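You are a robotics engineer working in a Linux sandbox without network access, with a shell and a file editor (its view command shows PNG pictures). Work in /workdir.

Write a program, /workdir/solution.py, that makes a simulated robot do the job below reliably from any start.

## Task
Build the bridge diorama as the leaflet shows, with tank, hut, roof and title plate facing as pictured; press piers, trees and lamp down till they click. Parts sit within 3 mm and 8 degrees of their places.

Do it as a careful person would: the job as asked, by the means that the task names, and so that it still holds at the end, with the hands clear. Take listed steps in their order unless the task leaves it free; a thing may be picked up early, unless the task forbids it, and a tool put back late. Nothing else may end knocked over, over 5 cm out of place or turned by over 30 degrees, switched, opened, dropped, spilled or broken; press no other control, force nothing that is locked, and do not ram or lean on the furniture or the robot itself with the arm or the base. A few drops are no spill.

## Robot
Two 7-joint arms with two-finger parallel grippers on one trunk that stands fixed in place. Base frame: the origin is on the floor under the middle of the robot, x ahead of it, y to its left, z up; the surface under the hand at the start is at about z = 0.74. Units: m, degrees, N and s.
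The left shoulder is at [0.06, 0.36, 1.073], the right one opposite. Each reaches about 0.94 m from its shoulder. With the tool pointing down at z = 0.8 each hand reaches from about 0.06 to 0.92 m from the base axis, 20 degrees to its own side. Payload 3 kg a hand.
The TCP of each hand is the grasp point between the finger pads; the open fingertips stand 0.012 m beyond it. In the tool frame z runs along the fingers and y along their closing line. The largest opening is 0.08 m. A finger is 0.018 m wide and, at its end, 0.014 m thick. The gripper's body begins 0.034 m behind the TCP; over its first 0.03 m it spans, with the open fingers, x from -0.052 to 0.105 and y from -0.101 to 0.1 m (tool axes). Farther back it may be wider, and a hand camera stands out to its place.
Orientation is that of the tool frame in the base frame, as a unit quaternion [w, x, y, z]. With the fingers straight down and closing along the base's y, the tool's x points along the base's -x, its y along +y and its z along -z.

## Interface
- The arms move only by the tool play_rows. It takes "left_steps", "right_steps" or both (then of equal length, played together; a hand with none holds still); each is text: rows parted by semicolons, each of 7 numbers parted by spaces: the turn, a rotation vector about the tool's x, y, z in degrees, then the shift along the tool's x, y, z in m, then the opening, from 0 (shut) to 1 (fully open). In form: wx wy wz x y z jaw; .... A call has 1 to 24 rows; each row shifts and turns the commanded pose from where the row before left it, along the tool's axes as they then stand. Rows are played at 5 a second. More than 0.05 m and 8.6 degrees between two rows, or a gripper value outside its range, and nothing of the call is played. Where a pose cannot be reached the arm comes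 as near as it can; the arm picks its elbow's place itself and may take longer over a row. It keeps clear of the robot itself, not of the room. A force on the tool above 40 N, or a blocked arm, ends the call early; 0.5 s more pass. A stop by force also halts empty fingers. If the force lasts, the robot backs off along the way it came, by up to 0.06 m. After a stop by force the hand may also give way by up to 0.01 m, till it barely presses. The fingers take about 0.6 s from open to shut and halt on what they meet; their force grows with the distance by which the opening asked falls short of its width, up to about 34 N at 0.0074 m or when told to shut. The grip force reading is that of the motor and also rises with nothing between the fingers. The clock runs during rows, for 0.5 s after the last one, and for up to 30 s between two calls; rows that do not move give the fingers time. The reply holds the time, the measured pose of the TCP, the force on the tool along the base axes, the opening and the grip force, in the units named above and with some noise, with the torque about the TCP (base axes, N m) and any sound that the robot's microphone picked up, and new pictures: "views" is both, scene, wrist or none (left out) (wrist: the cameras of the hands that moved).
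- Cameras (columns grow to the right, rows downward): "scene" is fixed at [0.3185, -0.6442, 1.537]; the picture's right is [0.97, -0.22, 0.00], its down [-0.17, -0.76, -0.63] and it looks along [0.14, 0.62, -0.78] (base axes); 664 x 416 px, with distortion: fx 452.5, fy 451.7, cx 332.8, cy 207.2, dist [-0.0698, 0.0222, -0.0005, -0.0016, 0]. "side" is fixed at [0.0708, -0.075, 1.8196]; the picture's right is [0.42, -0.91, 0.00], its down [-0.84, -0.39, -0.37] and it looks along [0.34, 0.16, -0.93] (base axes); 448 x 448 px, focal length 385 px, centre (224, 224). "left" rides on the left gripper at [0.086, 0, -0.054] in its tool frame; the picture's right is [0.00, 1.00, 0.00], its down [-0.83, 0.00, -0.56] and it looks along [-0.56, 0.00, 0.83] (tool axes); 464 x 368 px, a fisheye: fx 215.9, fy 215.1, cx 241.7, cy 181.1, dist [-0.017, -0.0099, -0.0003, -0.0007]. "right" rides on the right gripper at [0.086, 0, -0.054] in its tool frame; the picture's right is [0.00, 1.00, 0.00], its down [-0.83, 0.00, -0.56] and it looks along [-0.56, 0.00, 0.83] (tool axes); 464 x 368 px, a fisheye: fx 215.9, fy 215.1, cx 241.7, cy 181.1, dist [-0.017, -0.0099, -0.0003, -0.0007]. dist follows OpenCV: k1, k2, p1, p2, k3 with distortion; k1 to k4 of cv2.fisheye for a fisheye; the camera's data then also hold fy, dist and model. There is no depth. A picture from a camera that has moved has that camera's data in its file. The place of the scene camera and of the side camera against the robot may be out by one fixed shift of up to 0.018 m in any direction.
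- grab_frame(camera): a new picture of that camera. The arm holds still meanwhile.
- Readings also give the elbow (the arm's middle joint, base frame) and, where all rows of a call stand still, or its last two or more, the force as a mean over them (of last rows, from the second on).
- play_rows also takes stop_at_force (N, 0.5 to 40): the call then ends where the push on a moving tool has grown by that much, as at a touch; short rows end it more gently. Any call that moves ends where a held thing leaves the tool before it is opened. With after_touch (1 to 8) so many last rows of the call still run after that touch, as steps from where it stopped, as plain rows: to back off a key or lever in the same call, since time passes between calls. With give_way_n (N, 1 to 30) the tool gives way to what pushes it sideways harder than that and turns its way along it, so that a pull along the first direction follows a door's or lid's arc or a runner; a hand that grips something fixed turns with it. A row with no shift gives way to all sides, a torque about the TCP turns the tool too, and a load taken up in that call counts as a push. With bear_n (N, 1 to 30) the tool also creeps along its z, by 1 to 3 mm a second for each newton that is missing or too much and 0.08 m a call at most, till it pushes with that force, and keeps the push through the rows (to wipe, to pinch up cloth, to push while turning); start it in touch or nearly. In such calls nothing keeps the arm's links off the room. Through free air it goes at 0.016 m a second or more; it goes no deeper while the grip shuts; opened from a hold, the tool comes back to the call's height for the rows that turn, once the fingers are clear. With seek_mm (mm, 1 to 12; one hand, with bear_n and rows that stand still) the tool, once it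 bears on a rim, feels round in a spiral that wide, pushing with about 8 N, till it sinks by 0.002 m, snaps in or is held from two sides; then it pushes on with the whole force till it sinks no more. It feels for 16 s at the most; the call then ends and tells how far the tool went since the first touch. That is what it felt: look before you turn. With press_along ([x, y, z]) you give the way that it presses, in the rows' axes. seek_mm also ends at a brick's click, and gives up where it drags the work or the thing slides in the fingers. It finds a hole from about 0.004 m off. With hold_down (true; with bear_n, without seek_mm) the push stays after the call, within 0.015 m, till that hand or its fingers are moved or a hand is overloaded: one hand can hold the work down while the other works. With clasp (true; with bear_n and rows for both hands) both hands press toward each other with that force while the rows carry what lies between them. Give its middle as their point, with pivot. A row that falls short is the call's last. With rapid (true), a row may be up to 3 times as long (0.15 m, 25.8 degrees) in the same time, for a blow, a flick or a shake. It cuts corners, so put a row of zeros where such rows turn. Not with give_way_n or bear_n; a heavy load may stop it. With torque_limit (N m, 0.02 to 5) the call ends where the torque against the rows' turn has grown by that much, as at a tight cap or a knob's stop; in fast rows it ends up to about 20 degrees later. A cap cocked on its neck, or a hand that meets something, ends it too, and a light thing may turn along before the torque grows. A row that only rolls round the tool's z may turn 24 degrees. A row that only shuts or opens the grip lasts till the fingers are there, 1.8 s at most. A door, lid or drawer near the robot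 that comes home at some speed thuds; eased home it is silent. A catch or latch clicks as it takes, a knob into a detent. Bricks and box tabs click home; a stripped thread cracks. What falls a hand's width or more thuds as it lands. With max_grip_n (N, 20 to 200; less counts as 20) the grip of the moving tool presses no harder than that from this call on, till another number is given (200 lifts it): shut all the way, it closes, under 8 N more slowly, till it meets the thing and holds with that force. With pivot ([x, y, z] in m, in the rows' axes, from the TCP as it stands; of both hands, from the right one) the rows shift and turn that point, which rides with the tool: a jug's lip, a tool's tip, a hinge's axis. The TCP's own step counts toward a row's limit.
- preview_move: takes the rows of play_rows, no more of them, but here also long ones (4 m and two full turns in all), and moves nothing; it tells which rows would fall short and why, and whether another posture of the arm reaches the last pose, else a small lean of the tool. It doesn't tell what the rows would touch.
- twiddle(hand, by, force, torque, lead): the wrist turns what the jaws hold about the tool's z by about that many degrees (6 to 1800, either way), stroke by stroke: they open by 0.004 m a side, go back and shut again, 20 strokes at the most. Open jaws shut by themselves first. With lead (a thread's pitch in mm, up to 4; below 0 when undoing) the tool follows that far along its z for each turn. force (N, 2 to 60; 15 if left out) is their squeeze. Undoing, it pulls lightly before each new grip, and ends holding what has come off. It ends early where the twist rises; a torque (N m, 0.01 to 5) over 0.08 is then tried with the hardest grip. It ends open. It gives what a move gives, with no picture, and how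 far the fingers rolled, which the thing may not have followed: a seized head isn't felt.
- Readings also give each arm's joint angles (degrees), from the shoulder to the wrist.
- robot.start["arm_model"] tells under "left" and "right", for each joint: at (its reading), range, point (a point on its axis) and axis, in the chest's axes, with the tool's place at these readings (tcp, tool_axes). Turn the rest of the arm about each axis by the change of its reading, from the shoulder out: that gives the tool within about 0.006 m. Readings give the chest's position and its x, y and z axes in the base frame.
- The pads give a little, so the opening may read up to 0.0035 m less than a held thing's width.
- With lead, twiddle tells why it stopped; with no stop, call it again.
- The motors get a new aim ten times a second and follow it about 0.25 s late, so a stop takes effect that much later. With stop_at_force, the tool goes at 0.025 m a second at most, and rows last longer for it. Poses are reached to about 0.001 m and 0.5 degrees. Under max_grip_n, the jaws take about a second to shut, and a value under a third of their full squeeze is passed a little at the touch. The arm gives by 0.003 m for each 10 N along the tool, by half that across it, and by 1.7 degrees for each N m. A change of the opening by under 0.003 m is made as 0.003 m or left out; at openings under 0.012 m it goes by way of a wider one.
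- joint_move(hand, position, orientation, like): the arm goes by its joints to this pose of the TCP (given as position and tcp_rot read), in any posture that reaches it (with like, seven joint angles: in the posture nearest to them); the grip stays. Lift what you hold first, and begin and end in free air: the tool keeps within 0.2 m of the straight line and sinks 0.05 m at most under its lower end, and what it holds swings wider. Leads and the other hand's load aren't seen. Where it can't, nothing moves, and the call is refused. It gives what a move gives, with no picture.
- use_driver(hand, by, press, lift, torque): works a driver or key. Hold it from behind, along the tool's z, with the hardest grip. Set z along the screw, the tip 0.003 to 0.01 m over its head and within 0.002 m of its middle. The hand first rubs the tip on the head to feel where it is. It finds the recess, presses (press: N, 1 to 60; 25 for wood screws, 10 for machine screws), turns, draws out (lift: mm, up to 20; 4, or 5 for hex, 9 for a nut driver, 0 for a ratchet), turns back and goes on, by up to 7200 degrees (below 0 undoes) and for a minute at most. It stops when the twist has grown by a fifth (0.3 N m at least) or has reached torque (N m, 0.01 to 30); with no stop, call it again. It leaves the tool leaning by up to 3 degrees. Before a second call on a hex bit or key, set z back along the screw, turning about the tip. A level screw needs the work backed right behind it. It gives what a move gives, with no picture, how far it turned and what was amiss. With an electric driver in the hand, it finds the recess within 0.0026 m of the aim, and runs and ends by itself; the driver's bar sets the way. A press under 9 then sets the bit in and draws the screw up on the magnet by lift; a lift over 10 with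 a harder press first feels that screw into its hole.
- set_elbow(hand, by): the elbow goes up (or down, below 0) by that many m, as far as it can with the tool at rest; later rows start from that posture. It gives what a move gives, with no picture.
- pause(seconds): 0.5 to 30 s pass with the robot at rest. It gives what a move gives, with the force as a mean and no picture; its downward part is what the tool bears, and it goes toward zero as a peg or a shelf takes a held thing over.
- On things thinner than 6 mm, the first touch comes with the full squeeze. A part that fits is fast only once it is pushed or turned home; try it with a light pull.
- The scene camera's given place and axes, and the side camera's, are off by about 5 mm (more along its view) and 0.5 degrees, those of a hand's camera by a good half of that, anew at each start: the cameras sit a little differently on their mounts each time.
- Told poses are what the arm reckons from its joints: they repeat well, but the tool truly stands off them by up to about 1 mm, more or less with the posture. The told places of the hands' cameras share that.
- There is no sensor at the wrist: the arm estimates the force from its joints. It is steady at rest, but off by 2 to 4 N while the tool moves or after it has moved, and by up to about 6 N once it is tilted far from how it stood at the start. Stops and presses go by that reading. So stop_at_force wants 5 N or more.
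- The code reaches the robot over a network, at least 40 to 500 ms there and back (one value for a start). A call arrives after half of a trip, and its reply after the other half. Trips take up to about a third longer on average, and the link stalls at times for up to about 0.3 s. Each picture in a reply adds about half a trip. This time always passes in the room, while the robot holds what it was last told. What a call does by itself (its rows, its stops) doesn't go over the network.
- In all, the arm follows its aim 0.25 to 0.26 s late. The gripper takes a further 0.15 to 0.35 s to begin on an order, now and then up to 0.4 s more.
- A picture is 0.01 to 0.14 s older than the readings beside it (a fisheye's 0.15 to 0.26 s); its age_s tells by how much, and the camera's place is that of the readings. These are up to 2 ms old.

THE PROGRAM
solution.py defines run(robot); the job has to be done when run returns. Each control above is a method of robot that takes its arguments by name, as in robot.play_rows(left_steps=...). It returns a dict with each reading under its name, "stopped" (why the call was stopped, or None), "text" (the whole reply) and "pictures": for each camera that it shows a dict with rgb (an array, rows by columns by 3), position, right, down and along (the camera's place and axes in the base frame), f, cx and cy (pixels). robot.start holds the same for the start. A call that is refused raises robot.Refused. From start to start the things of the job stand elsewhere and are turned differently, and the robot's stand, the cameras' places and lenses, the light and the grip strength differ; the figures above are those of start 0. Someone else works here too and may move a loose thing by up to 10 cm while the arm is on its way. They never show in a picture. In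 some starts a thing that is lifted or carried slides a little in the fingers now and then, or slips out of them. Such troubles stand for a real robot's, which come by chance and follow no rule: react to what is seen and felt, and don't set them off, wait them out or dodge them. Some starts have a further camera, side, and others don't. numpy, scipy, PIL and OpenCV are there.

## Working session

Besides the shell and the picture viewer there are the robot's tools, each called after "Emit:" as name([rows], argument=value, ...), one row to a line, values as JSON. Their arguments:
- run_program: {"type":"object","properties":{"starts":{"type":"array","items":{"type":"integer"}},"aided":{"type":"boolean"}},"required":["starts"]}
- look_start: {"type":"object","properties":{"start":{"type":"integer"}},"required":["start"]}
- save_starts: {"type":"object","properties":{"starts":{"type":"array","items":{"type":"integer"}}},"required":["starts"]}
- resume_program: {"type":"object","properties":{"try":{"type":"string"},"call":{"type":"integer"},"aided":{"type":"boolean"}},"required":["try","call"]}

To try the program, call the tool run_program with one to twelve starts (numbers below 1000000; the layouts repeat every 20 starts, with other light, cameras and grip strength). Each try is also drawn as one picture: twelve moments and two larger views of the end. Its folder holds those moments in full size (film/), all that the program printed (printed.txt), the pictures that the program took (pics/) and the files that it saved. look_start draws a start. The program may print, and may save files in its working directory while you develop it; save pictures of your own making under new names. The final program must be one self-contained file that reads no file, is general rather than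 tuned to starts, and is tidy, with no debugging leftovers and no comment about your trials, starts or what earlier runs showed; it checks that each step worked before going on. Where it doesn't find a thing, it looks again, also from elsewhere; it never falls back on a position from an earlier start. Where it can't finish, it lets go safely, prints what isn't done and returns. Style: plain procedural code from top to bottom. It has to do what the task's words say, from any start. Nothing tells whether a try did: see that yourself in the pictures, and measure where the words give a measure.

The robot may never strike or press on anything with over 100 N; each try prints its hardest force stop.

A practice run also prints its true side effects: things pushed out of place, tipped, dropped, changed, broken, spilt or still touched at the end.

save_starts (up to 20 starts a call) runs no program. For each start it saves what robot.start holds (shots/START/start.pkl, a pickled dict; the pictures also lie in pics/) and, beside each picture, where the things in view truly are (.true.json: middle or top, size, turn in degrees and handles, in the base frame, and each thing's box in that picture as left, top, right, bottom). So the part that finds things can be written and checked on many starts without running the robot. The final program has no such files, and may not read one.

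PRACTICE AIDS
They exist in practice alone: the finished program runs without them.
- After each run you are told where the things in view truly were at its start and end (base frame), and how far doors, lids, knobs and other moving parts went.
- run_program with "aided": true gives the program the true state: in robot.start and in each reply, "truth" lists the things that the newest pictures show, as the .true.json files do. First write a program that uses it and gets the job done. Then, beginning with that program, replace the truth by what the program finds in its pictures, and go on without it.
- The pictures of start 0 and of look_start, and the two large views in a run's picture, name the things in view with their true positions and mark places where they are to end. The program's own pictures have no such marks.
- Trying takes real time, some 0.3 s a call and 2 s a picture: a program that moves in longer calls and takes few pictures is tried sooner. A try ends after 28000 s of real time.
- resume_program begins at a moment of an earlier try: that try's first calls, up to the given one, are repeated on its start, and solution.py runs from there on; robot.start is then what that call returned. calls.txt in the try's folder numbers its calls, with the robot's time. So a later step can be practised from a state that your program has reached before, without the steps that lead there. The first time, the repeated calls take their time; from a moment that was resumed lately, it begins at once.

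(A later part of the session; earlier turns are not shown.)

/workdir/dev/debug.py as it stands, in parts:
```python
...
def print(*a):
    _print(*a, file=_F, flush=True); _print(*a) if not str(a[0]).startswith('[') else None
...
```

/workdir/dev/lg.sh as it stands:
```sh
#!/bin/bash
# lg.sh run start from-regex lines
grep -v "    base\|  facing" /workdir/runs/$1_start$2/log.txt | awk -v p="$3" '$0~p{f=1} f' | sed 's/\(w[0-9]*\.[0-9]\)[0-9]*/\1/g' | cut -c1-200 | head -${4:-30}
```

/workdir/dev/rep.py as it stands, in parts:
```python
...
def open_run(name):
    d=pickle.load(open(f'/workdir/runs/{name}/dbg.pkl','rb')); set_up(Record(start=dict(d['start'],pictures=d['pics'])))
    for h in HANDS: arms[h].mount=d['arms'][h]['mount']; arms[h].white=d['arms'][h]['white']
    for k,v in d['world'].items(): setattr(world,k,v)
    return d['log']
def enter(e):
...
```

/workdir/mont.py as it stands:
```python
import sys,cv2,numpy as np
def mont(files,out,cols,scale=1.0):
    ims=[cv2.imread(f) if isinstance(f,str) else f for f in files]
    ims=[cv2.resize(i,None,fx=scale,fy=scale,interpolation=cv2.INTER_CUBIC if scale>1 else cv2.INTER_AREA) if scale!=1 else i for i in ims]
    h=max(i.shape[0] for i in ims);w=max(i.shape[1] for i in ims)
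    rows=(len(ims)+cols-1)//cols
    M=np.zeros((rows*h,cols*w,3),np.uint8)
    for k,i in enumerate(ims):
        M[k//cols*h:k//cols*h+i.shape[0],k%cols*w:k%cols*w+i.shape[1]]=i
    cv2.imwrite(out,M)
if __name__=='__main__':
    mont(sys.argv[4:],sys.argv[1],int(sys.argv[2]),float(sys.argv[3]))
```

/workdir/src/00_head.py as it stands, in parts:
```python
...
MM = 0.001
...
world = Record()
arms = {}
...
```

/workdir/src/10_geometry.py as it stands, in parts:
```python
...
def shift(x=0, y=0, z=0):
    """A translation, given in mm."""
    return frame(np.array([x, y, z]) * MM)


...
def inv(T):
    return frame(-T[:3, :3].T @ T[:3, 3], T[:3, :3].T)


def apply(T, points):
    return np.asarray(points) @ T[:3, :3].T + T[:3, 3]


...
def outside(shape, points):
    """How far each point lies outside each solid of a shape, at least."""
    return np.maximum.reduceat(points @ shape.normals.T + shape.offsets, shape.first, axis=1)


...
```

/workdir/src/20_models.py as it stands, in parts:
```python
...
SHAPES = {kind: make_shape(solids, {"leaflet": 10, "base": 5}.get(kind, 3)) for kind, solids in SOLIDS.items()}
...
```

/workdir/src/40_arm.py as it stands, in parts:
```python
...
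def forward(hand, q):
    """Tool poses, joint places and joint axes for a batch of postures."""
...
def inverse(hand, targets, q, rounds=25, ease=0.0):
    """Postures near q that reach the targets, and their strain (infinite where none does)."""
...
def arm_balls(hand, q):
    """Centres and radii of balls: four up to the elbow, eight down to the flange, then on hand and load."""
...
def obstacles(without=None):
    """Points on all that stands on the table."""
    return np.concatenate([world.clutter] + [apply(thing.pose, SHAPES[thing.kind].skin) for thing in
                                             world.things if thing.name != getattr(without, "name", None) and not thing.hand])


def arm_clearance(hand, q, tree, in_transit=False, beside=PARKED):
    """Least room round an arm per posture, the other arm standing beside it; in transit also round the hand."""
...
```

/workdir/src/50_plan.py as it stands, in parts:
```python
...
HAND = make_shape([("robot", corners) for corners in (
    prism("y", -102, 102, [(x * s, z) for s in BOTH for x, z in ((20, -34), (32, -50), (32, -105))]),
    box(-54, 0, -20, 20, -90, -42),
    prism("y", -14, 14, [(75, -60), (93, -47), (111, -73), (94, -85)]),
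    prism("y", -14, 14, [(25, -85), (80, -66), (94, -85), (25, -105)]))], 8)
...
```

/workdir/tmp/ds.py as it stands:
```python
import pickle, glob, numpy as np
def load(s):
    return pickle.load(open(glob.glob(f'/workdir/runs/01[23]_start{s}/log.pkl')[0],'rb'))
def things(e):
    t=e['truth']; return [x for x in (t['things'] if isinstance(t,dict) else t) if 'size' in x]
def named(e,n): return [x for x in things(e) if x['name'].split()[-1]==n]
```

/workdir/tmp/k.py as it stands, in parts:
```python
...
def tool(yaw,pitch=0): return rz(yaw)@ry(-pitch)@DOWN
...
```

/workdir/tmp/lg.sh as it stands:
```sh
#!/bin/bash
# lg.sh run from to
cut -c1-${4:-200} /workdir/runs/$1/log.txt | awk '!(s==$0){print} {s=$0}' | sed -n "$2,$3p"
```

```bash
cd /workdir && dev/lg.sh 022 50 "PLAN hut" 130
```

```text
[308 605s p61] PLAN hut cpu 1.1: insert r 0.4 w36 tilt0 at [242.2  54.1] gcost 0.0 > r 0.2 w36 tilt0 at [467.1 -70.4]
[312 612s p62]   spot hut True cpu 1.4 est-true [-0.3  0.1 -0. ] yaw 179.7 tilt 0.0/0
[315 619s p63]   pick False gap 48.0
[315 619s p63] PLAN hut cpu 0.9: insert r 0.4 w36 tilt0 at [241.7  54. ] gcost 0.0 > r 0.2 w36 tilt0 at [467.1 -70.4]
[319 624s p64]   spot hut True cpu 1.7 est-true [-0.4 -0.4 -0. ] yaw -0.2 tilt 0.0/0
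[322 632s p64]     shut right gap 36.0
[323 634s p64]   pick True gap 36.0
[327 640s p65]   load gap 36.0 slid [-0.4  0.4  0.1] est-true [-0.6  0.3 -0.4] yaw -0.4 tilt 0.1/0
[330 645s p66]   load gap 36.0 slid [-0.3  0.3  0.1] est-true [-0.6 -0.2  0.5] yaw -0.0 tilt 0.1/0
[332 651s p66]     TAP hut height 0.3 F [-1.1 -0.1  1.1] TRUE off base-axes [0.  0.1 0. ] tap-axes [0.0 -0.0] yaw 0.0 tilt 0
[336 655s p67]   SEATED hut True TRUE on base [120.  57.] foot 42.0 mid 59.0 yaw 0.0 tilt 0
[336 655s p67] PLAN roof cpu 0.8: insert l 0.6 w42 tilt0 at [ 366.  -197.4] gcost 0.0 > l 1.1 w42 tilt0 at [467.4 -70.2]
[341 666s p68]   spot roof True cpu 0.7 est-true [0.1 0.4 0.6] yaw -0.1 tilt 0.0/0
[344 673s p68]     shut left gap 42.0
[345 675s p68]   pick True gap 42.0
[348 679s p69]   load gap 42.0 slid [-0.   0.2 -0.1] est-true [0.2 0.2 0.3] yaw -0.2 tilt 0.3/1
[351 685s p70]   load gap 42.0 slid [0.  0.2 0. ] est-true [-0.  -0.6  0.4] yaw -0.1 tilt 0.1/0
[353 690s p70]     TAP roof height 0.3 F [0.9 0.2 1.7] TRUE off base-axes [1.  0.  0.4] tap-axes [0.0 -1.0] yaw 0.0 tilt 0
[357 694s p71]   SEATED roof True TRUE on base [121.  57.] foot 69.0 mid 80.0 yaw 0.0 tilt 0
[357 694s p71] PLAN lamp cpu 5.5: lay r 0.0 w4 tilt46 at [ 420.8 -364. ] gcost 0.0 > r 0.1 w4 tilt47 at [ 366.4 -230. ]
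[362 709s p72]   spot lamp True cpu 0.9 est-true [-0.1 -0.2  0.6]  tilt 92.7/93
[365 715s p72]     shut right gap 2.2
[366 717s p72]   pick True gap 2.5
[367 717s p72]   REFUSED joint_move it found no way there; nothing moved
[371 725s p73]   load gap 2.5 slid [-0.1  0.1 -0.2] est-true [-0.5  0.3  0.4]  tilt 0.3/0
[376 734s p73] PLAN lamp cpu 4.1: insert l 0.4 w4 tilt0 at [ 366.4 -230. ] gcost 0.0 > l 0.2 w4 tilt0 at [364.5 -52.3]
[381 748s p74]   spot lamp True cpu 0.5 est-true [-0.4 -0.4  0.5]  tilt 0.0/0
[384 754s p74]     shut left gap 3.6
[385 756s p74]   pick True gap 3.6
[388 759s p75]   load gap 3.6 slid [0.  0.1 0.7] est-true [-0.3 -0.3  0.2]  tilt 0.1/0
[391 765s p76]   load gap 3.6 slid [0.  0.1 0.7] est-true [-0.5 -0.9  0.5]  tilt 0.1/0
[393 770s p76]     TAP lamp height 1.5 F [1.7 0.7 1.9] TRUE off base-axes [1.  0.  1.5] tap-axes [-0.5 -0.9] yaw 28.0 tilt 0
[397 776s p76]     press True F 23.7 (unloaded -0.3)
[400 780s p76] PLAN tree cpu 9.7: lay l 0.4 w27.9 tilt22 at [ 500.4 -189.9] gcost 0.2 > l 0.6 w27.9 tilt22 at [ 394.7 -230. ]
[404 800s p77]   spot tree True cpu 0.8 est-true [-0.9 -0.1  1.1]  tilt 88.0/90
[407 806s p77]     shut left gap 25.8
[408 808s p77]   pick True gap 25.8
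[411 817s p78]   load gap 25.8 slid [-1.3  0.2  0.4] est-true [-0.  -0.3  0.7]  tilt 88.2/90
[416 826s p78] PLAN tree cpu 4.8: lay r 0.1 w26 tilt38 at [ 394.7 -230. ] gcost 0.0 > r 0.1 w26 tilt50 at [ 434.2 -230. ]
[421 842s p79]   spot tree True cpu 1.0 est-true [-0.5 -0.3  0.1]  tilt 88.0/90
[424 849s p79]     shut right gap 25.3
[425 849s p79]    play_rows stopped: stopped in row 5 (right hand): the held thing left the tool; the commanded pose is now the measured one heard: None
Setback: the tree has slipped out of the fingers.
[440 872s p83]   examined tree True cpu 5 at [ 434.2 -226.8] est-true [-0.9  0.5 -0.5]  tilt 90.0/90
[440 872s p83] PLAN tree cpu 6.3: lay r 0.3 w27.0 tilt22 at [ 361.2 -233.5] gcost 0.3 > r 0.6 w27.0 tilt68 at [ 359.2 -230. ]
[444 887s p84]   spot tree True cpu 0.3 est-true [-0.6 -0.  -0.5]  tilt 90.0/90
[447 893s p84]     shut right gap 25.8
[448 895s p84]   pick True gap 25.8
[449 895s p84]   REFUSED joint_move it found no way there; nothing moved
[453 903s p85]   load gap 25.8 slid [ 0.4  0.4 -0. ] est-true [ 0.3 -0.3  0.4]  tilt 0.0/0
[458 913s p85] PLAN tree cpu 3.1: insert l 0.3 w26 tilt15 at [ 359.2 -230. ] gcost 0.3 > l 0.1 w26 tilt15 at [354.6 157.6]
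[463 926s p86]   spot tree True cpu 0.8 est-true [ 0.3 -0.3  0.5]  tilt 0.0/0
[466 933s p86]     shut left gap 25.3
[467 934s p86]   pick True gap 25.3
[471 941s p87]   load gap 25.3 slid [-0.1 -0.1  0.1] est-true [ 0.3 -0.7 -0.5]  tilt 0.1/0
[474 946s p88]   load gap 25.3 slid [-0.1 -0.1  0.2] est-true [-0.5 -0.  -0.2]  tilt 0.2/0
[476 951s p88]     TAP tree height 1.3 F [ 1.1 -0.8  1.4] TRUE off base-axes [0.  0.  1.5] tap-axes [-0.0 -0.0] yaw -17.0 tilt 0
[479 956s p88]     press True F 19.5 (unloaded -0.2)
[482 960s p88] PLAN tree cpu 5.2: lay r 0.6 w26 tilt28 at [ 643.  -227.6] gcost 0.0 > r 0.2 w26 tilt60 at [ 389.2 -230. ]
[487 974s p89]   spot tree True cpu 1.0 est-true [-1.7  0.   1.1]  tilt 88.0/90
[490 981s p89]     shut right gap 25.8
[491 983s p89]   pick True gap 25.8
[495 989s p90]   load gap 25.8 slid [-0.5  0.5  1.5] est-true [-0.6 -0.1  2.2]  tilt 0.1/2
[500 998s p90] PLAN tree cpu 3.4: insert l 0.4 w26 tilt0 at [ 389.2 -230. ] gcost 0.0 > l 0.0 w26 tilt0 at [468.7 171.7]
[505 1013s p91]   spot tree True cpu 0.8 est-true [-0.5  0.1  0.5]  tilt 0.0/0
[508 1020s p91]     shut left gap 25.8
[509 1022s p91]   pick True gap 25.8
[513 1026s p92]   load gap 25.6 slid [-0.   0.2 -0.2] est-true [-0.4  0.2  0.1]  tilt 0.2/0
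[516 1032s p93]   load gap 25.6 slid [-0.   0.1 -0.3] est-true [-0.2 -0.4  0.5]  tilt 0.2/0
[518 1037s p93]     TAP tree height 1.3 F [1.2 0.5 0.8] TRUE off base-axes [ 0.  -0.   1.5] tap-axes [-0.0 -0.0] yaw -36.0 tilt 0
[521 1041s p93]     press True F 15.5 (unloaded 1.2)
[536 1062s p97]   SITS roof False est-true [62.8 19.8 17.8] yaw -20.1 tilt 0.1/88 TRUE on base [138.  -8.] foot 42.0 mid 64.0 yaw 20.0 tilt 88
[536 1062s p97]   SITS hut False est-true [36.9  5.3 -0.1] yaw -18.0 tilt 13.7/84 TRUE on base [130.  14.] foot 42.0 mid 62.0 yaw 19.0 tilt 84
[536 1062s p97]   SITS plate True est-true [-0.4 -0.1  0.1] yaw -0.0 tilt 0.0/0 TRUE on base [ -0. -72.] foot 14.0 mid 23.0 yaw 0.0 tilt 0
[536 1062s p97]   SITS truss True est-true [-0.4 -0.1 -0.2] yaw -0.0 tilt 0.0/0 TRUE on base [ -0. -36.] foot 34.0 mid 51.0 yaw -180.0 tilt 0
[536 1062s p97]   SITS truss True est-true [-0.4 -0.2 -0.2] yaw -0.0 tilt 0.0/0 TRUE on base [ 0. 36.] foot 34.0 mid 51.0 yaw 0.0 tilt 0
[536 1062s p97]   SITS tank True est-true [-0.4  1.5  0.1] yaw -0.0 tilt 0.0/0 TRUE on base [9. 0.] foot 42.0 mid 58.0 yaw 0.0 tilt 0
[548 1093s p101]   examined hut True cpu 24 at [461.9 -74.7] est-true [-0.4  0.3 -0.1]  tilt 83.0/84
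[548 1093s p101] PLAN hut cpu 0.4: None
Setback: no hand can bring the hut to its place.
[562 1136s p105]   examined hut True cpu 24 at [424.6 -79.7] est-true [-0.5  0.3  0.1]  tilt 82.9/84
[562 1136s p105] PLAN hut cpu 0.4: None
Setback: no hand can bring the hut to its place.
[580 1207s p110]   examined hut True cpu 42 at [424.5 -79.7] est-true [-0.2  0.4 -0.2]  tilt 83.2/84
[580 1207s p110] PLAN hut cpu 0.4: None
Setback: no hand can bring the hut to its place.
[593 1242s p114]   examined hut True cpu 25 at [424.8 -79.6] est-true [-0.4  0.4  0. ]  tilt 82.9/84
[593 1242s p114] PLAN hut cpu 0.4: None
Setback: no hand can bring the hut to its place.
[605 1282s p118]   examined hut True cpu 23 at [424.6 -79.6] est-true [-0.4  0.5 -0.1]  tilt 83.2/84
[605 1282s p118] PLAN hut cpu 0.4: None
Setback: no hand can bring the hut to its place.
[618 1322s p122]   examined hut True cpu 24 at [424.6 -79.5] est-true [-0.3  0.5 -0.2]  tilt 83.4/84
[618 1322s p122] PLAN hut cpu 0.4: None
Setback: no hand can bring the hut to its place.
[631 1364s p126]   examined hut True cpu 23 at [424.7 -79.5] est-true [-0.3  0.5 -0. ]  tilt 83.4/84
[631 1364s p126] PLAN hut cpu 0.4: None
Setback: no hand can bring the hut to its place.
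[644 1404s p130]   examined hut True cpu 22 at [424.7 -79.5] est-true [-0.3  0.4  0. ]  tilt 83.3/84
[644 1404s p130] PLAN hut cpu 0.4: None
Setback: no hand can bring the hut to its place.
[656 1441s p134]   examined hut True cpu 25 at [424.7 -79.6] est-true [-0.3  0.5 -0.1]  tilt 83.4/84
[656 1441s p134] PLAN hut cpu 0.4: None
Setback: no hand can bring the hut to its place.
[670 1486s p138]   examined hut False cpu 12 at [424.7 -79.5] est-true [-0.3  0.5 -0.1]  tilt 83.4/84
[682 1518s p142]   examined hut True cpu 22 at [410.6  49.8] est-true [-0.4  0.3 -0.2]  tilt 83.5/84
[682 1518s p142] PLAN hut cpu 0.4: None
Setback: no hand can bring the hut to its place.
Not done: hut, roof
[683 1544s p142] END cpu 455
```

```bash
cd /workdir && cat dev/rep.py dev/off.py; cat tmp/ed.py; cat tmp/t72.py
```

```text
# replay harness for debug runs
exec(open('/workdir/dev/off.py').read())
def open_run(name):
    d=pickle.load(open(f'/workdir/runs/{name}/dbg.pkl','rb')); set_up(Record(start=dict(d['start'],pictures=d['pics'])))
    for h in HANDS: arms[h].mount=d['arms'][h]['mount']; arms[h].white=d['arms'][h]['white']
    for k,v in d['world'].items(): setattr(world,k,v)
    return d['log']
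def enter(e):
    world.reading=e['reading']; p=dict(e['pic']); p['rgb']=cv2.imdecode(p['rgb'],1)
    v=make_view(e['hand'],p); v.e=e; import copy
    world.things=[Record(**{"tumbled":False,**copy.deepcopy(t)}) for t in e["things"]]
    for h in HANDS: arms[h].load=None
    for t in world.things:
        if t.hand: t.pose=v.tool@inv(getattr(t,'held',t.grasp.pose)); arms[t.hand].load=t
    if len(world.things)>1: world.base,world.leaflet=world.things[:2]
    return v
def truth_of(e,t):
    c=[x for x in e['truth'] if kind_of(x)==t.kind]
    return min(c,key=lambda x:np.linalg.norm(np.array(x['centre'])-middle_of(t))) if c else None
def caller(e): return '/'.join(x for x in e['stack'] if x not in('g','snapshot','call'))
def from_pics(run,name,gap=49.5):
    import json
    p=json.load(open(f'/workdir/runs/{run}/pics/{name}.json')); p['rgb']=cv2.imread(f'/workdir/runs/{run}/pics/{name}.png')[...,::-1]
    h=name.split('_')[1]; tool=told_camera(p)@inv(arms[h].told_mount)
    world.reading={h+'_position':tool[:3,3],h+'_finger_gap':gap*MM}
    return make_view(h,p)
# offline harness: exec sources, load dataset views
import sys,glob; sys.path[:0]=['/workdir','/workdir/tmp','/workdir/dev']
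for f in sorted(glob.glob('/workdir/src/*.py')): exec(compile(open(f).read(),f,'exec'))
from ds import load,things as tthings,named
from mont import mont
import pickle,time
np.set_printoptions(precision=2,suppress=True,linewidth=200)
KIND={'diorama base':'base','bridge pier':'pier','bridge deck':'deck','bridge truss':'truss','forest green model':'tank','title plate':'plate','model tree':'tree'}
def kind_of(x):
    n=x['name'].split()[-1]; n={'model':'tank'}.get(n,n)
    if x['name']=='diorama leaflet': return 'leaflet'
    return n if n in SHAPES and n!='leaflet' else None
def true_thing(x):
    k=kind_of(x); c=np.array(x['centre'])
    if x['tilt']>45:
        T=frame(c)@turn('z',x['yaw']+180)@turn('y',x['tilt'])@frame(-SHAPES[k].middle)
        if k=='pier': T[2,3]=TABLE+.010
        if k=='tree': T[2,3]=TABLE+.013
    else: T=on_table(c[0],c[1],x['yaw'])
    return Record(kind=k,name=k,pose=T,hand=None,truth=x)
def true_things(e): return [true_thing(x) for x in tthings(e) if kind_of(x) in SHAPES]
def open_start(s):
    d=load(s); set_up(Record(start=dict(d['start'],pictures=d['pics']))); vs=[]
    for e in d['log']:
        world.reading=e['reading']; v=make_view(e['hand'],e['pic']); v.tag=e['tag']; v.e=e; vs.append(v)
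    return vs
def crop(v,tgt,half,n=400):
    p=camera(v)[:3,3]; d=np.array(tgt)-p; L=np.linalg.norm(d); d/=L
    r=unit(np.cross(d,camera(v)[:3,1]*-1)); u=np.cross(d,r)
    g=(np.arange(n)-n/2+.5)/(n/2)*half
    uv=project(v,np.array(tgt)+g[None,:,None]*r+g[:,None,None]*u).astype(np.float32)
    im=cv2.remap(v.rgb[...,::-1].copy(),uv,None,cv2.INTER_CUBIC)
    im=np.clip(255*(im.clip(0)/255)**.7,0,255).astype(np.uint8)
    def to(P):
        Q=P-p; return np.c_[Q@r,Q@u]/(Q@d)[:,None]*L/half*n/2+n/2-.5
    return im,to
def dots(im,xy,col=(255,0,255),s=2):
    for x,y in np.round(xy).astype(int):
        if 0<=x<im.shape[1] and 0<=y<im.shape[0]: im[y:y+s,x:x+s]=col
GRID=np.stack(np.meshgrid(np.arange(464.),np.arange(368.)),-1)
def whiten(vs):
    for h in HANDS:
        px=[]
        for v in vs:
            if v.hand==h and v.tag=='survey':
                uv=GRID[::4,::4].reshape(-1,2); P=on_level(v,rays(v,uv)); ok=usable(v,uv)&(P[:,0]>.42)&(P[:,0]<.7)&(abs(P[:,1])<.55)
                px.append(v.rgb[::4,::4].reshape(-1,3)[ok])
        px=np.concatenate(px); arms[h].white=np.median(px,0)
        for _ in range(2):
            t=tones(Record(hand=h),px); arms[h].white=px[(np.hypot(t[0],t[1])<.015)&(t[2]>-.4)].mean(0)
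def set_world(e):
    world.things=true_things(e)
    for i,t in enumerate(world.things): t.name=t.kind+str(i)
    return world.things
def show(v,t,half=None,n=400):
    sh=SHAPES[t.kind]; im,to=crop(v,apply(t.pose,sh.middle),half or sh.radius*1.1,n)
    P,sl,off,w=edge_misfit(v,t,2)
    if len(P): dots(im,to(P[w>.3]),(255,0,255)); dots(im,to(P[w<=.3]),(0,255,255))
    return im
def sub(f,a,b,n=1):
    import glob
    f=glob.glob(f'/workdir/src/{f}*')[0] if '/' not in f else f
    s=open(f).read(); assert s.count(a)>=1,(f,a); open(f,'w').write(s.replace(a,b) if n==0 else s.replace(a,b,n))
def redef(f,name,text):
    import glob,re
    f=glob.glob(f'/workdir/src/{f}*')[0]; s=open(f).read(); a=s.index(f'def {name}(')
    m=re.search(r'\n\n\n(?=\S)',s[a:]); b=a+m.start()+1 if m else len(s)
    open(f,'w').write(s[:a]+text.lstrip('\n')+s[b:] if text else s[:a]+s[b+2:])
# no-plan cases
exec(open('/workdir/dev/rep.py').read())
import re
ims=[]
for run in ('018_start25','018_start30','018_start36','018_start39','018_start20','018_start33'):
    L=open_run(run); done=set()
    for l in open(f'runs/{run}/log.txt'):
        m=re.match(r'\[(\d+) \S+ p(\d+)\] PLAN (\w+) cpu \S+ None',l)
        if m and m[3] not in done:
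            done.add(m[3]); n=int(m[2]); e=L[n]; enter(e); t=[t for t in world.things if t.kind==m[3] and t.handled and t.seat is None][0]
            print(run,n,m[3],apply(inv(world.base.pose),middle_of(t))/MM)
            th=world.things
            for j in (n-1,n-2,n-3):
                v=enter(L[j]); world.things=th; ims.append(show(v,t,0.12,300))
ims+=[ims[0]*0]*(-len(ims)%6)
cv2.imwrite('tmp/a.png',np.vstack([np.hstack(ims[i:i+6]) for i in range(0,len(ims),6)]))
```

```bash
cd /workdir && cat > tmp/t80.py <<'E'
import pickle,sys,numpy as np
d=pickle.load(open(f'/workdir/runs/{sys.argv[1]}/dbg.pkl','rb'))
key=sys.argv[2]; last=None
for i,e in enumerate(d['log']):
    c=[(x['centre'],x['yaw'],x['tilt']) for x in e['truth'] if key in x['name']]
    if c and c!=last: print(i+1,e['call'],e['hand'],e['stack'][-3:],c); last=c
E
python tmp/t80.py 022_start49 "diorama base" | head -20; echo; python tmp/t80.py 022_start50 "guard hut"; sed -n 120,128p runs/022_start49/calls.txt | cut -c1-300
```

```text
1 6 left ['survey', 'sweep', 'look_from'] [([0.588, 0.044, 0.765], 89.0, 0)]
10 34 right ['survey', 'look_at', 'look_from'] [([0.557, -0.001, 0.765], 89.0, 0)]

1 6 left ['survey', 'sweep', 'look_from'] [([0.242, 0.054, 0.757], 50.0, 0)]
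65 327 right ['line_up', 'g', 'look_at_load'] [([0.467, -0.07, 0.869], -90.0, 0)]
66 330 right ['line_up', 'g', 'look_at_load'] [([0.468, -0.07, 0.813], -90.0, 0)]
67 336 right ['insert', 'g', 'is_seated'] [([0.468, -0.07, 0.799], -90.0, 0)]
77 404 left ['advance', 'g', 'pick'] [([0.468, -0.071, 0.799], -90.0, 0)]
78 411 left ['lay', 'g', 'look_at_load'] [([0.425, -0.079, 0.802], -71.0, 84)]
94 527 left ['look_round', 'look_at', 'look_from'] [([0.425, -0.08, 0.802], -71.0, 84)]
120 186.1 s play_rows
121 192.8 s joint_move
122 194.1 s play_rows
123 194.8 s play_rows
124 194.9 s grab_frame
125 197.5 s play_rows
126 199.4 s play_rows
127 201.0 s play_rows
128 202.6 s joint_move
```

```bash
cd /workdir && cat > tmp/t81.py <<'E'
# moves of things that we had not handled
import pickle,sys,glob,numpy as np,os
for r in sorted(glob.glob('/workdir/runs/0*/dbg.pkl')):
    try: d=pickle.load(open(r,'rb'))
    except Exception as e: continue
    seen={}
    for i,e in enumerate(d.get('log',[])):
        if 'things' not in e: break
        for x in e['truth']:
            n=x['name']; c=np.array(x['centre'])
            twins=n in('bridge truss','bridge pier','model tree','blue retail carton')
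            L=seen.setdefault(n,[])
            if any(np.linalg.norm(c-p)<0.004 for p in L): continue
            k={'model':'tank'}.get(n.split()[-1],n.split()[-1])
            handled=any(t['kind']==k and (t.get('hand') or t.get('seat') is not None or t.get('was')) for ee in d['log'][max(0,i-12):i+1] for t in ee['things'])
            if len(L)>=(2 if twins else 1) and not handled and c[2]<0.78 and not (k in seen.get('_h',[])):
                p=min(L,key=lambda p:np.linalg.norm(c-p)); tcp=np.array(e['reading'][e['hand']+'_position'])
                print(r.split('/')[-2],i+1,n,'moved',np.round((c-p)*1000),'tcp dist',round(np.linalg.norm(tcp-p),2),[s for s in e['stack'] if s!='g'][-2:])
            if handled: seen.setdefault('_h',[]).append(k)
            L.append(c)
E
python tmp/t81.py 2>&1 | cut -c1-170 | tail -70
```

```text
018_start20 327 hut roof moved [-69. 162.  -1.] tcp dist 0.36 ['look_at', 'look_from']
018_start20 327 model tree moved [-15. -20.   1.] tcp dist 0.27 ['look_at', 'look_from']
018_start25 50 bridge truss moved [ 19.  -6. -14.] tcp dist 0.22 ['look_at', 'look_from']
018_start25 50 bridge deck moved [  45. -120.    5.] tcp dist 0.24 ['look_at', 'look_from']
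018_start28 6 blue retail carton moved [  0.   3. -50.] tcp dist 0.33 ['sweep', 'look_from']
018_start28 22 bridge pier moved [16. -1.  0.] tcp dist 0.16 ['look_at', 'look_from']
018_start28 26 bridge pier moved [-25. -62.   0.] tcp dist 0.11 ['advance', 'pick']
018_start28 49 bridge deck moved [ 32. -75.   0.] tcp dist 0.18 ['look_at', 'look_from']
018_start28 60 forest green model moved [21. 28.  0.] tcp dist 0.19 ['look_at', 'look_from']
018_start28 100 title plate moved [-145.  292.    1.] tcp dist 0.38 ['look_at', 'look_from']
018_start28 114 guard hut moved [ 63. 137.   1.] tcp dist 0.14 ['look_at', 'look_from']
018_start28 143 hut roof moved [ 61. -30.  -1.] tcp dist 0.15 ['look_at', 'look_from']
018_start28 173 model tree moved [-53. 379.   1.] tcp dist 0.35 ['look_at', 'look_from']
018_start30 6 blue retail carton moved [  0.   3. -50.] tcp dist 0.28 ['sweep', 'look_from']
018_start30 22 bridge pier moved [ 4. -9.  0.] tcp dist 0.17 ['look_at', 'look_from']
018_start30 50 forest green model moved [38. 89.  0.] tcp dist 0.25 ['look_at', 'look_from']
018_start30 319 title plate moved [21.  6.  0.] tcp dist 0.16 ['look_at', 'look_from']
018_start30 390 hut roof moved [14. 31.  0.] tcp dist 0.2 ['look_at', 'look_from']
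018_start30 411 model tree moved [43. 58.  1.] tcp dist 0.16 ['look_at', 'look_from']
018_start30 416 diorama base moved [-4.  4.  0.] tcp dist 0.29 ['lay', 'look_at_load']
018_start32 6 blue retail carton moved [  0.   3. -50.] tcp dist 0.33 ['sweep', 'look_from']
018_start32 7 blue retail carton moved [  0.   3. -50.] tcp dist 0.38 ['sweep', 'look_from']
018_start32 22 bridge pier moved [  28. -288.    3.] tcp dist 0.34 ['look_at', 'look_from']
018_start32 42 bridge deck moved [  8. -15.   0.] tcp dist 0.14 ['look_at', 'look_from']
018_start32 53 forest green model moved [-76. -27.   0.] tcp dist 0.18 ['look_at', 'look_from']
018_start32 62 bridge truss moved [-24. -61.   0.] tcp dist 0.15 ['look_at', 'look_from']
018_start32 87 title plate moved [225. 326.   8.] tcp dist 0.44 ['look_at', 'look_from']
018_start32 112 guard hut moved [-429.  352. -693.] tcp dist 0.42 ['look_at', 'look_from']
018_start33 6 blue retail carton moved [  0.   3. -50.] tcp dist 0.27 ['sweep', 'look_from']
018_start33 68 forest green model moved [ 84. 168.   0.] tcp dist 0.28 ['look_at', 'look_from']
018_start33 77 bridge truss moved [  -2. -280.   14.] tcp dist 0.34 ['look_at', 'look_from']
018_start33 102 title plate moved [ -4. 405.  17.] tcp dist 0.45 ['look_at', 'look_from']
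018_start33 244 guard hut moved [-85. -52.   1.] tcp dist 0.19 ['look_at', 'look_from']
018_start33 283 hut roof moved [56. 69.  0.] tcp dist 0.22 ['look_at', 'look_from']
018_start33 292 model street lamp moved [ 98. 104.   0.] tcp dist 0.25 ['look_at', 'look_from']
018_start36 6 blue retail carton moved [  0.   3. -50.] tcp dist 0.28 ['sweep', 'look_from']
018_start36 7 blue retail carton moved [  0.   3. -50.] tcp dist 0.34 ['sweep', 'look_from']
018_start36 22 bridge pier moved [1. 5. 0.] tcp dist 0.15 ['look_at', 'look_from']
018_start36 46 bridge deck moved [  30. -109.   28.] tcp dist 0.21 ['look_at', 'look_from']
018_start36 58 forest green model moved [24. 20.  0.] tcp dist 0.17 ['look_at', 'look_from']
018_start36 67 bridge truss moved [ -85. -177.   12.] tcp dist 0.23 ['look_at', 'look_from']
018_start36 111 title plate moved [ 61. 292.   4.] tcp dist 0.44 ['look_at', 'look_from']
018_start36 125 guard hut moved [ 55. 246.   1.] tcp dist 0.31 ['look_at', 'look_from']
018_start36 138 hut roof moved [-3. 71. -1.] tcp dist 0.19 ['look_at', 'look_from']
018_start36 138 model street lamp moved [-16. -32.   0.] tcp dist 0.17 ['look_at', 'look_from']
018_start39 22 bridge pier moved [-6. 43.  3.] tcp dist 0.22 ['look_at', 'look_from']
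018_start39 53 forest green model moved [50. 50.  0.] tcp dist 0.19 ['look_at', 'look_from']
018_start39 55 blue retail carton moved [  0.   3. -50.] tcp dist 0.42 ['look_at', 'look_from']
018_start39 274 bridge truss moved [ 27. -34. -14.] tcp dist 0.17 ['look_at', 'look_from']
018_start39 304 title plate moved [ 56. -21.  -2.] tcp dist 0.17 ['look_at', 'look_from']
018_start39 329 guard hut moved [-103.   99.    1.] tcp dist 0.12 ['look_at', 'look_from']
018_start39 364 model tree moved [ 45. -86.   1.] tcp dist 0.13 ['look_at', 'look_from']
020_start40 7 blue retail carton moved [  0.   3. -50.] tcp dist 0.33 ['sweep', 'look_from']
020_start40 34 bridge deck moved [24. 70.  0.] tcp dist 0.15 ['look_at', 'look_from']
020_start41 63 hut roof moved [ -1. -20.   0.] tcp dist 0.16 ['look_at', 'look_from']
022_start42 7 blue retail carton moved [  0.   3. -50.] tcp dist 0.39 ['sweep', 'look_from']
022_start43 6 blue retail carton moved [  0.   3. -50.] tcp dist 0.27 ['sweep', 'look_from']
022_start43 30 blue retail carton moved [  0.   3. -50.] tcp dist 0.31 ['sweep', 'look_from']
022_start44 6 blue retail carton moved [  0.   3. -50.] tcp dist 0.36 ['sweep', 'look_from']
022_start45 57 blue retail carton moved [  0.   3. -50.] tcp dist 0.19 ['advance', 'pick']
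022_start46 6 blue retail carton moved [  0.   3. -50.] tcp dist 0.27 ['sweep', 'look_from']
022_start46 7 blue retail carton moved [  0.   3. -50.] tcp dist 0.31 ['sweep', 'look_from']
022_start47 6 blue retail carton moved [  0.   3. -50.] tcp dist 0.3 ['sweep', 'look_from']
022_start47 7 blue retail carton moved [  0.   3. -50.] tcp dist 0.35 ['sweep', 'look_from']
022_start47 22 bridge pier moved [207. 219.   3.] tcp dist 0.33 ['look_at', 'look_from']
022_start48 6 blue retail carton moved [  0.   3. -50.] tcp dist 0.33 ['sweep', 'look_from']
022_start49 6 blue retail carton moved [  0.   3. -50.] tcp dist 0.36 ['sweep', 'look_from']
022_start49 10 diorama base moved [-31. -45.   0.] tcp dist 0.08 ['look_at', 'look_from']
022_start50 6 blue retail carton moved [  0.   3. -50.] tcp dist 0.27 ['sweep', 'look_from']
022_start51 6 blue retail carton moved [  0.   3. -50.] tcp dist 0.27 ['sweep', 'look_from']
```

```bash
cd /workdir && export OMP_NUM_THREADS=1 OPENBLAS_NUM_THREADS=1 && cat > tmp/t82.py <<'E'
exec(open('/workdir/dev/rep.py').read())
L=open_run('022_start50')
ims=[]
for n in (76,77,78):
    e=L[n-1]; v=enter(e); ims.append(cv2.imdecode(e['pic']['rgb'],1)[...,::-1])
    h=e['hand']; q=np.radians(e['reading'][h+'_joint angles']); print(n,h,e['reading'][h+'_joint angles'],v.tool[:3,3],'\n',v.tool[:3,:3])
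    for t in world.things:
        if t.kind in('hut','roof'):
            P=apply(t.pose,SHAPES[t.kind].skin); c,r=arm_balls(h,q[None])
            print(t.kind,'balls',(np.linalg.norm(c[0][:,None]-P,axis=2).min(1)-r)[:19]/MM,'hand',outside(HAND,apply(inv(v.tool),P)).min(0)/MM)
    if n==77:
        T=v.tool@shift(z=70)
        for t in world.things:
            if t.kind in('hut','roof'):
                P=apply(t.pose,SHAPES[t.kind].skin); loc=apply(inv(T),P); o=outside(HAND,loc); print(t.kind,'at grasp',o.min(0)/MM,loc[o.min(1).argmin()]/MM)
                qq,_=inverse(h,T[None],q[None]); c,r=arm_balls(h,qq);print((np.linalg.norm(c[0][:,None]-P,axis=2).min(1)-r)[:19]/MM)
cv2.imwrite('tmp/a.png',np.hstack(ims))
E
python tmp/t82.py; sed -n 400,412p runs/022_start50/calls.txt
```

```text
76 left [41.3, 18.0, 11.4, 134.9, -7.5, 27.6, 88.8] [ 0.36 -0.05  0.84] 
 [[-0.87 -0.5  -0.  ]
 [-0.5   0.87  0.  ]
 [ 0.    0.   -1.  ]]
roof balls [452.29 473.68 507.06 563.89 544.66 425.21 296.67 183.42 212.32 226.3  171.3  119.07  71.45 109.86  57.08 128.47 158.99  37.29  93.08] hand [ 56.9   49.05 138.5  117.91]
hut balls [457.21 479.17 512.76 569.48 551.26 431.52 302.53 191.66 217.51 235.82 178.96 124.1   76.19 115.52  62.41 137.55 164.24  42.64  98.57] hand [ 62.81  65.24 143.94 128.63]
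77 left [46.3, 58.0, 8.9, 63.1, -9.7, 81.4, -181.6] [ 0.49 -0.18  0.82] 
 [[ 0.5  -0.84 -0.2 ]
 [-0.78 -0.54  0.32]
 [-0.38 -0.   -0.93]]
roof balls [452.33 473.72 507.09 455.65 321.98 232.78 161.85 155.23 166.57 234.55 177.76 123.03  75.38 107.1   75.67 149.02 166.33  51.24  89.4 ] hand [ 74.22  63.4  154.48 135.34]
hut balls [457.24 479.2  512.79 461.26 328.16 241.8  174.77 167.31 181.42 245.12 187.75 131.99  82.15 115.31  81.59 154.71 171.    56.56  92.86] hand [ 79.62  75.72 160.13 142.82]
roof at grasp [32.98 15.83 99.32 89.29] [-69.83 -34.44 -35.84]
[452.33 473.72 507.09 453.75 317.6  213.84 119.88  85.33 101.   167.95 113.76  64.9   31.02  73.71  28.39  86.64 141.64  48.21  82.32]
hut at grasp [ 37.62  15.83 103.38  88.23] [-69.83 -35.35 -27.97]
[457.24 479.2  512.79 459.34 323.89 222.16 131.43  97.06 113.79 177.76 122.43  71.28  34.65  77.26  33.75  92.57 142.32  32.66  73.11]
78 left [62.1, 41.6, -3.1, 98.2, -32.5, 33.2, 86.5] [ 0.44 -0.23  0.83] 
 [[-0.93 -0.    0.38]
 [-0.    1.    0.  ]
 [-0.38  0.   -0.93]]
roof balls [452.33 473.72 507.09 503.44 422.87 316.33 211.27 142.59 155.08 240.17 188.83 142.17 106.85  58.68 173.19 220.13 160.71 165.67  64.39] hand [ 38.71 117.75 123.81 123.77]
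hut balls [457.24 479.2  512.79 509.08 428.31 321.64 216.32 153.86 160.6  247.45 195.64 148.28 112.05  64.37 177.8  225.82 166.18 169.11  68.31] hand [ 46.94 120.68 126.72 126.69]
400 798.9 s play_rows
401 800.0 s play_rows
402 800.4 s grab_frame
403 802.6 s play_rows
404 805.0 s play_rows
405 806.4 s play_rows
406 808.3 s play_rows
407 815.8 s joint_move
408 816.9 s play_rows
409 817.2 s grab_frame
410 819.0 s play_rows
411 821.0 s play_rows
412 822.7 s play_rows
```

```bash
cd /workdir && export OMP_NUM_THREADS=1 OPENBLAS_NUM_THREADS=1 && cat > tmp/t82.py <<'E'
exec(open('/workdir/dev/rep.py').read())
L=open_run('022_start50')
v0=enter(L[76]); q0=np.radians(L[76]['reading']['left_joint angles'])
T=shift(z=70)@v0.tool@shift(z=70); q0,_=inverse('left',T[None],q0[None],14,0.03); q0=q0[0]
v=enter(L[77]); q1=np.radians(L[77]['reading']['left_joint angles']); arms['left'].jaw=0
qs=np.linspace(q0,q1,25); Ts=forward('left',qs)[0]; tree=cKDTree(obstacles())
cl=arm_clearance('left',qs,tree,True); c,r=arm_balls('left',qs)
P=np.concatenate([apply(t.pose,SHAPES[t.kind].skin) for t in world.things if t.kind in('hut','roof')])
for i,T in enumerate(Ts):
    d=np.linalg.norm(c[i][:,None]-P,axis=2).min(1)-r
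    print(i,T[:3,3],round(cl[i]/MM,1),'ball',d.argmin(),round(d.min()/MM,1),'hand',outside(HAND,apply(inv(T),P)).min(0)/MM)
E
python tmp/t82.py; grep -n "joint_move" runs/022_start50/calls.txt | head -3
```

```text
0 [ 0.48 -0.15  0.83] 24.4 ball 39 24.4 hand [ 54.57  58.22 134.81 121.81]
1 [ 0.48 -0.16  0.82] 30.1 ball 39 30.1 hand [ 52.31  57.1  131.47 120.  ]
2 [ 0.48 -0.16  0.82] 36.6 ball 39 36.6 hand [ 49.8   56.05 127.28 117.51]
3 [ 0.48 -0.16  0.82] 38.3 ball 17 38.3 hand [ 47.07  55.07 122.21 114.31]
4 [ 0.48 -0.16  0.82] 40.3 ball 17 40.3 hand [ 46.16  54.16 116.3  110.41]
5 [ 0.48 -0.17  0.82] 38.0 ball 14 38.0 hand [ 45.31  53.56 109.6  105.86]
6 [ 0.48 -0.17  0.82] 35.6 ball 14 35.6 hand [ 44.53  57.21 102.26 100.74]
7 [ 0.48 -0.17  0.82] 35.4 ball 14 35.4 hand [43.81 58.48 94.47 95.2 ]
8 [ 0.48 -0.18  0.82] 37.8 ball 14 37.8 hand [43.16 57.88 86.   89.38]
9 [ 0.48 -0.18  0.82] 42.8 ball 14 42.8 hand [42.57 55.75 74.98 83.49]
10 [ 0.48 -0.18  0.82] 47.9 ball 14 49.8 hand [49.2  54.52 64.71 77.74]
11 [ 0.48 -0.19  0.82] 47.4 ball 51 54.0 hand [58.89 58.54 54.26 71.47]
12 [ 0.48 -0.19  0.82] 47.5 ball 51 53.7 hand [71.7  71.01 43.41 66.18]
13 [ 0.47 -0.19  0.82] 48.1 ball 51 55.0 hand [83.04 84.34 39.82 62.87]
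14 [ 0.47 -0.2   0.82] 49.3 ball 16 51.0 hand [91.44 94.07 39.43 62.26]
15 [ 0.47 -0.2   0.82] 50.0 ball 16 50.0 hand [ 94.86 101.5   42.96  65.71]
16 [ 0.47 -0.2   0.82] 52.8 ball 16 54.0 hand [ 95.11 101.94  43.23  65.96]
17 [ 0.47 -0.21  0.82] 54.7 ball 16 60.3 hand [91.94 95.93 39.99 62.78]
18 [ 0.46 -0.21  0.82] 56.5 ball 16 68.2 hand [85.26 85.75 41.94 61.37]
19 [ 0.46 -0.21  0.82] 58.4 ball 13 68.3 hand [75.09 75.47 54.38 65.11]
20 [ 0.46 -0.22  0.82] 60.2 ball 13 61.6 hand [61.62 77.15 72.67 75.19]
21 [ 0.45 -0.22  0.82] 56.7 ball 13 56.7 hand [45.18 85.46 90.29 93.42]
22 [ 0.45 -0.22  0.82] 54.5 ball 13 54.5 hand [ 39.12 100.8  106.8  107.96]
23 [ 0.44 -0.23  0.82] 55.6 ball 13 55.6 hand [ 39.02 112.59 118.59 118.59]
24 [ 0.44 -0.23  0.83] 58.7 ball 13 58.7 hand [ 38.9  117.88 123.94 123.9 ]
3:3 5.2 s joint_move
4:4 7.1 s joint_move
7:7 11.2 s joint_move
```

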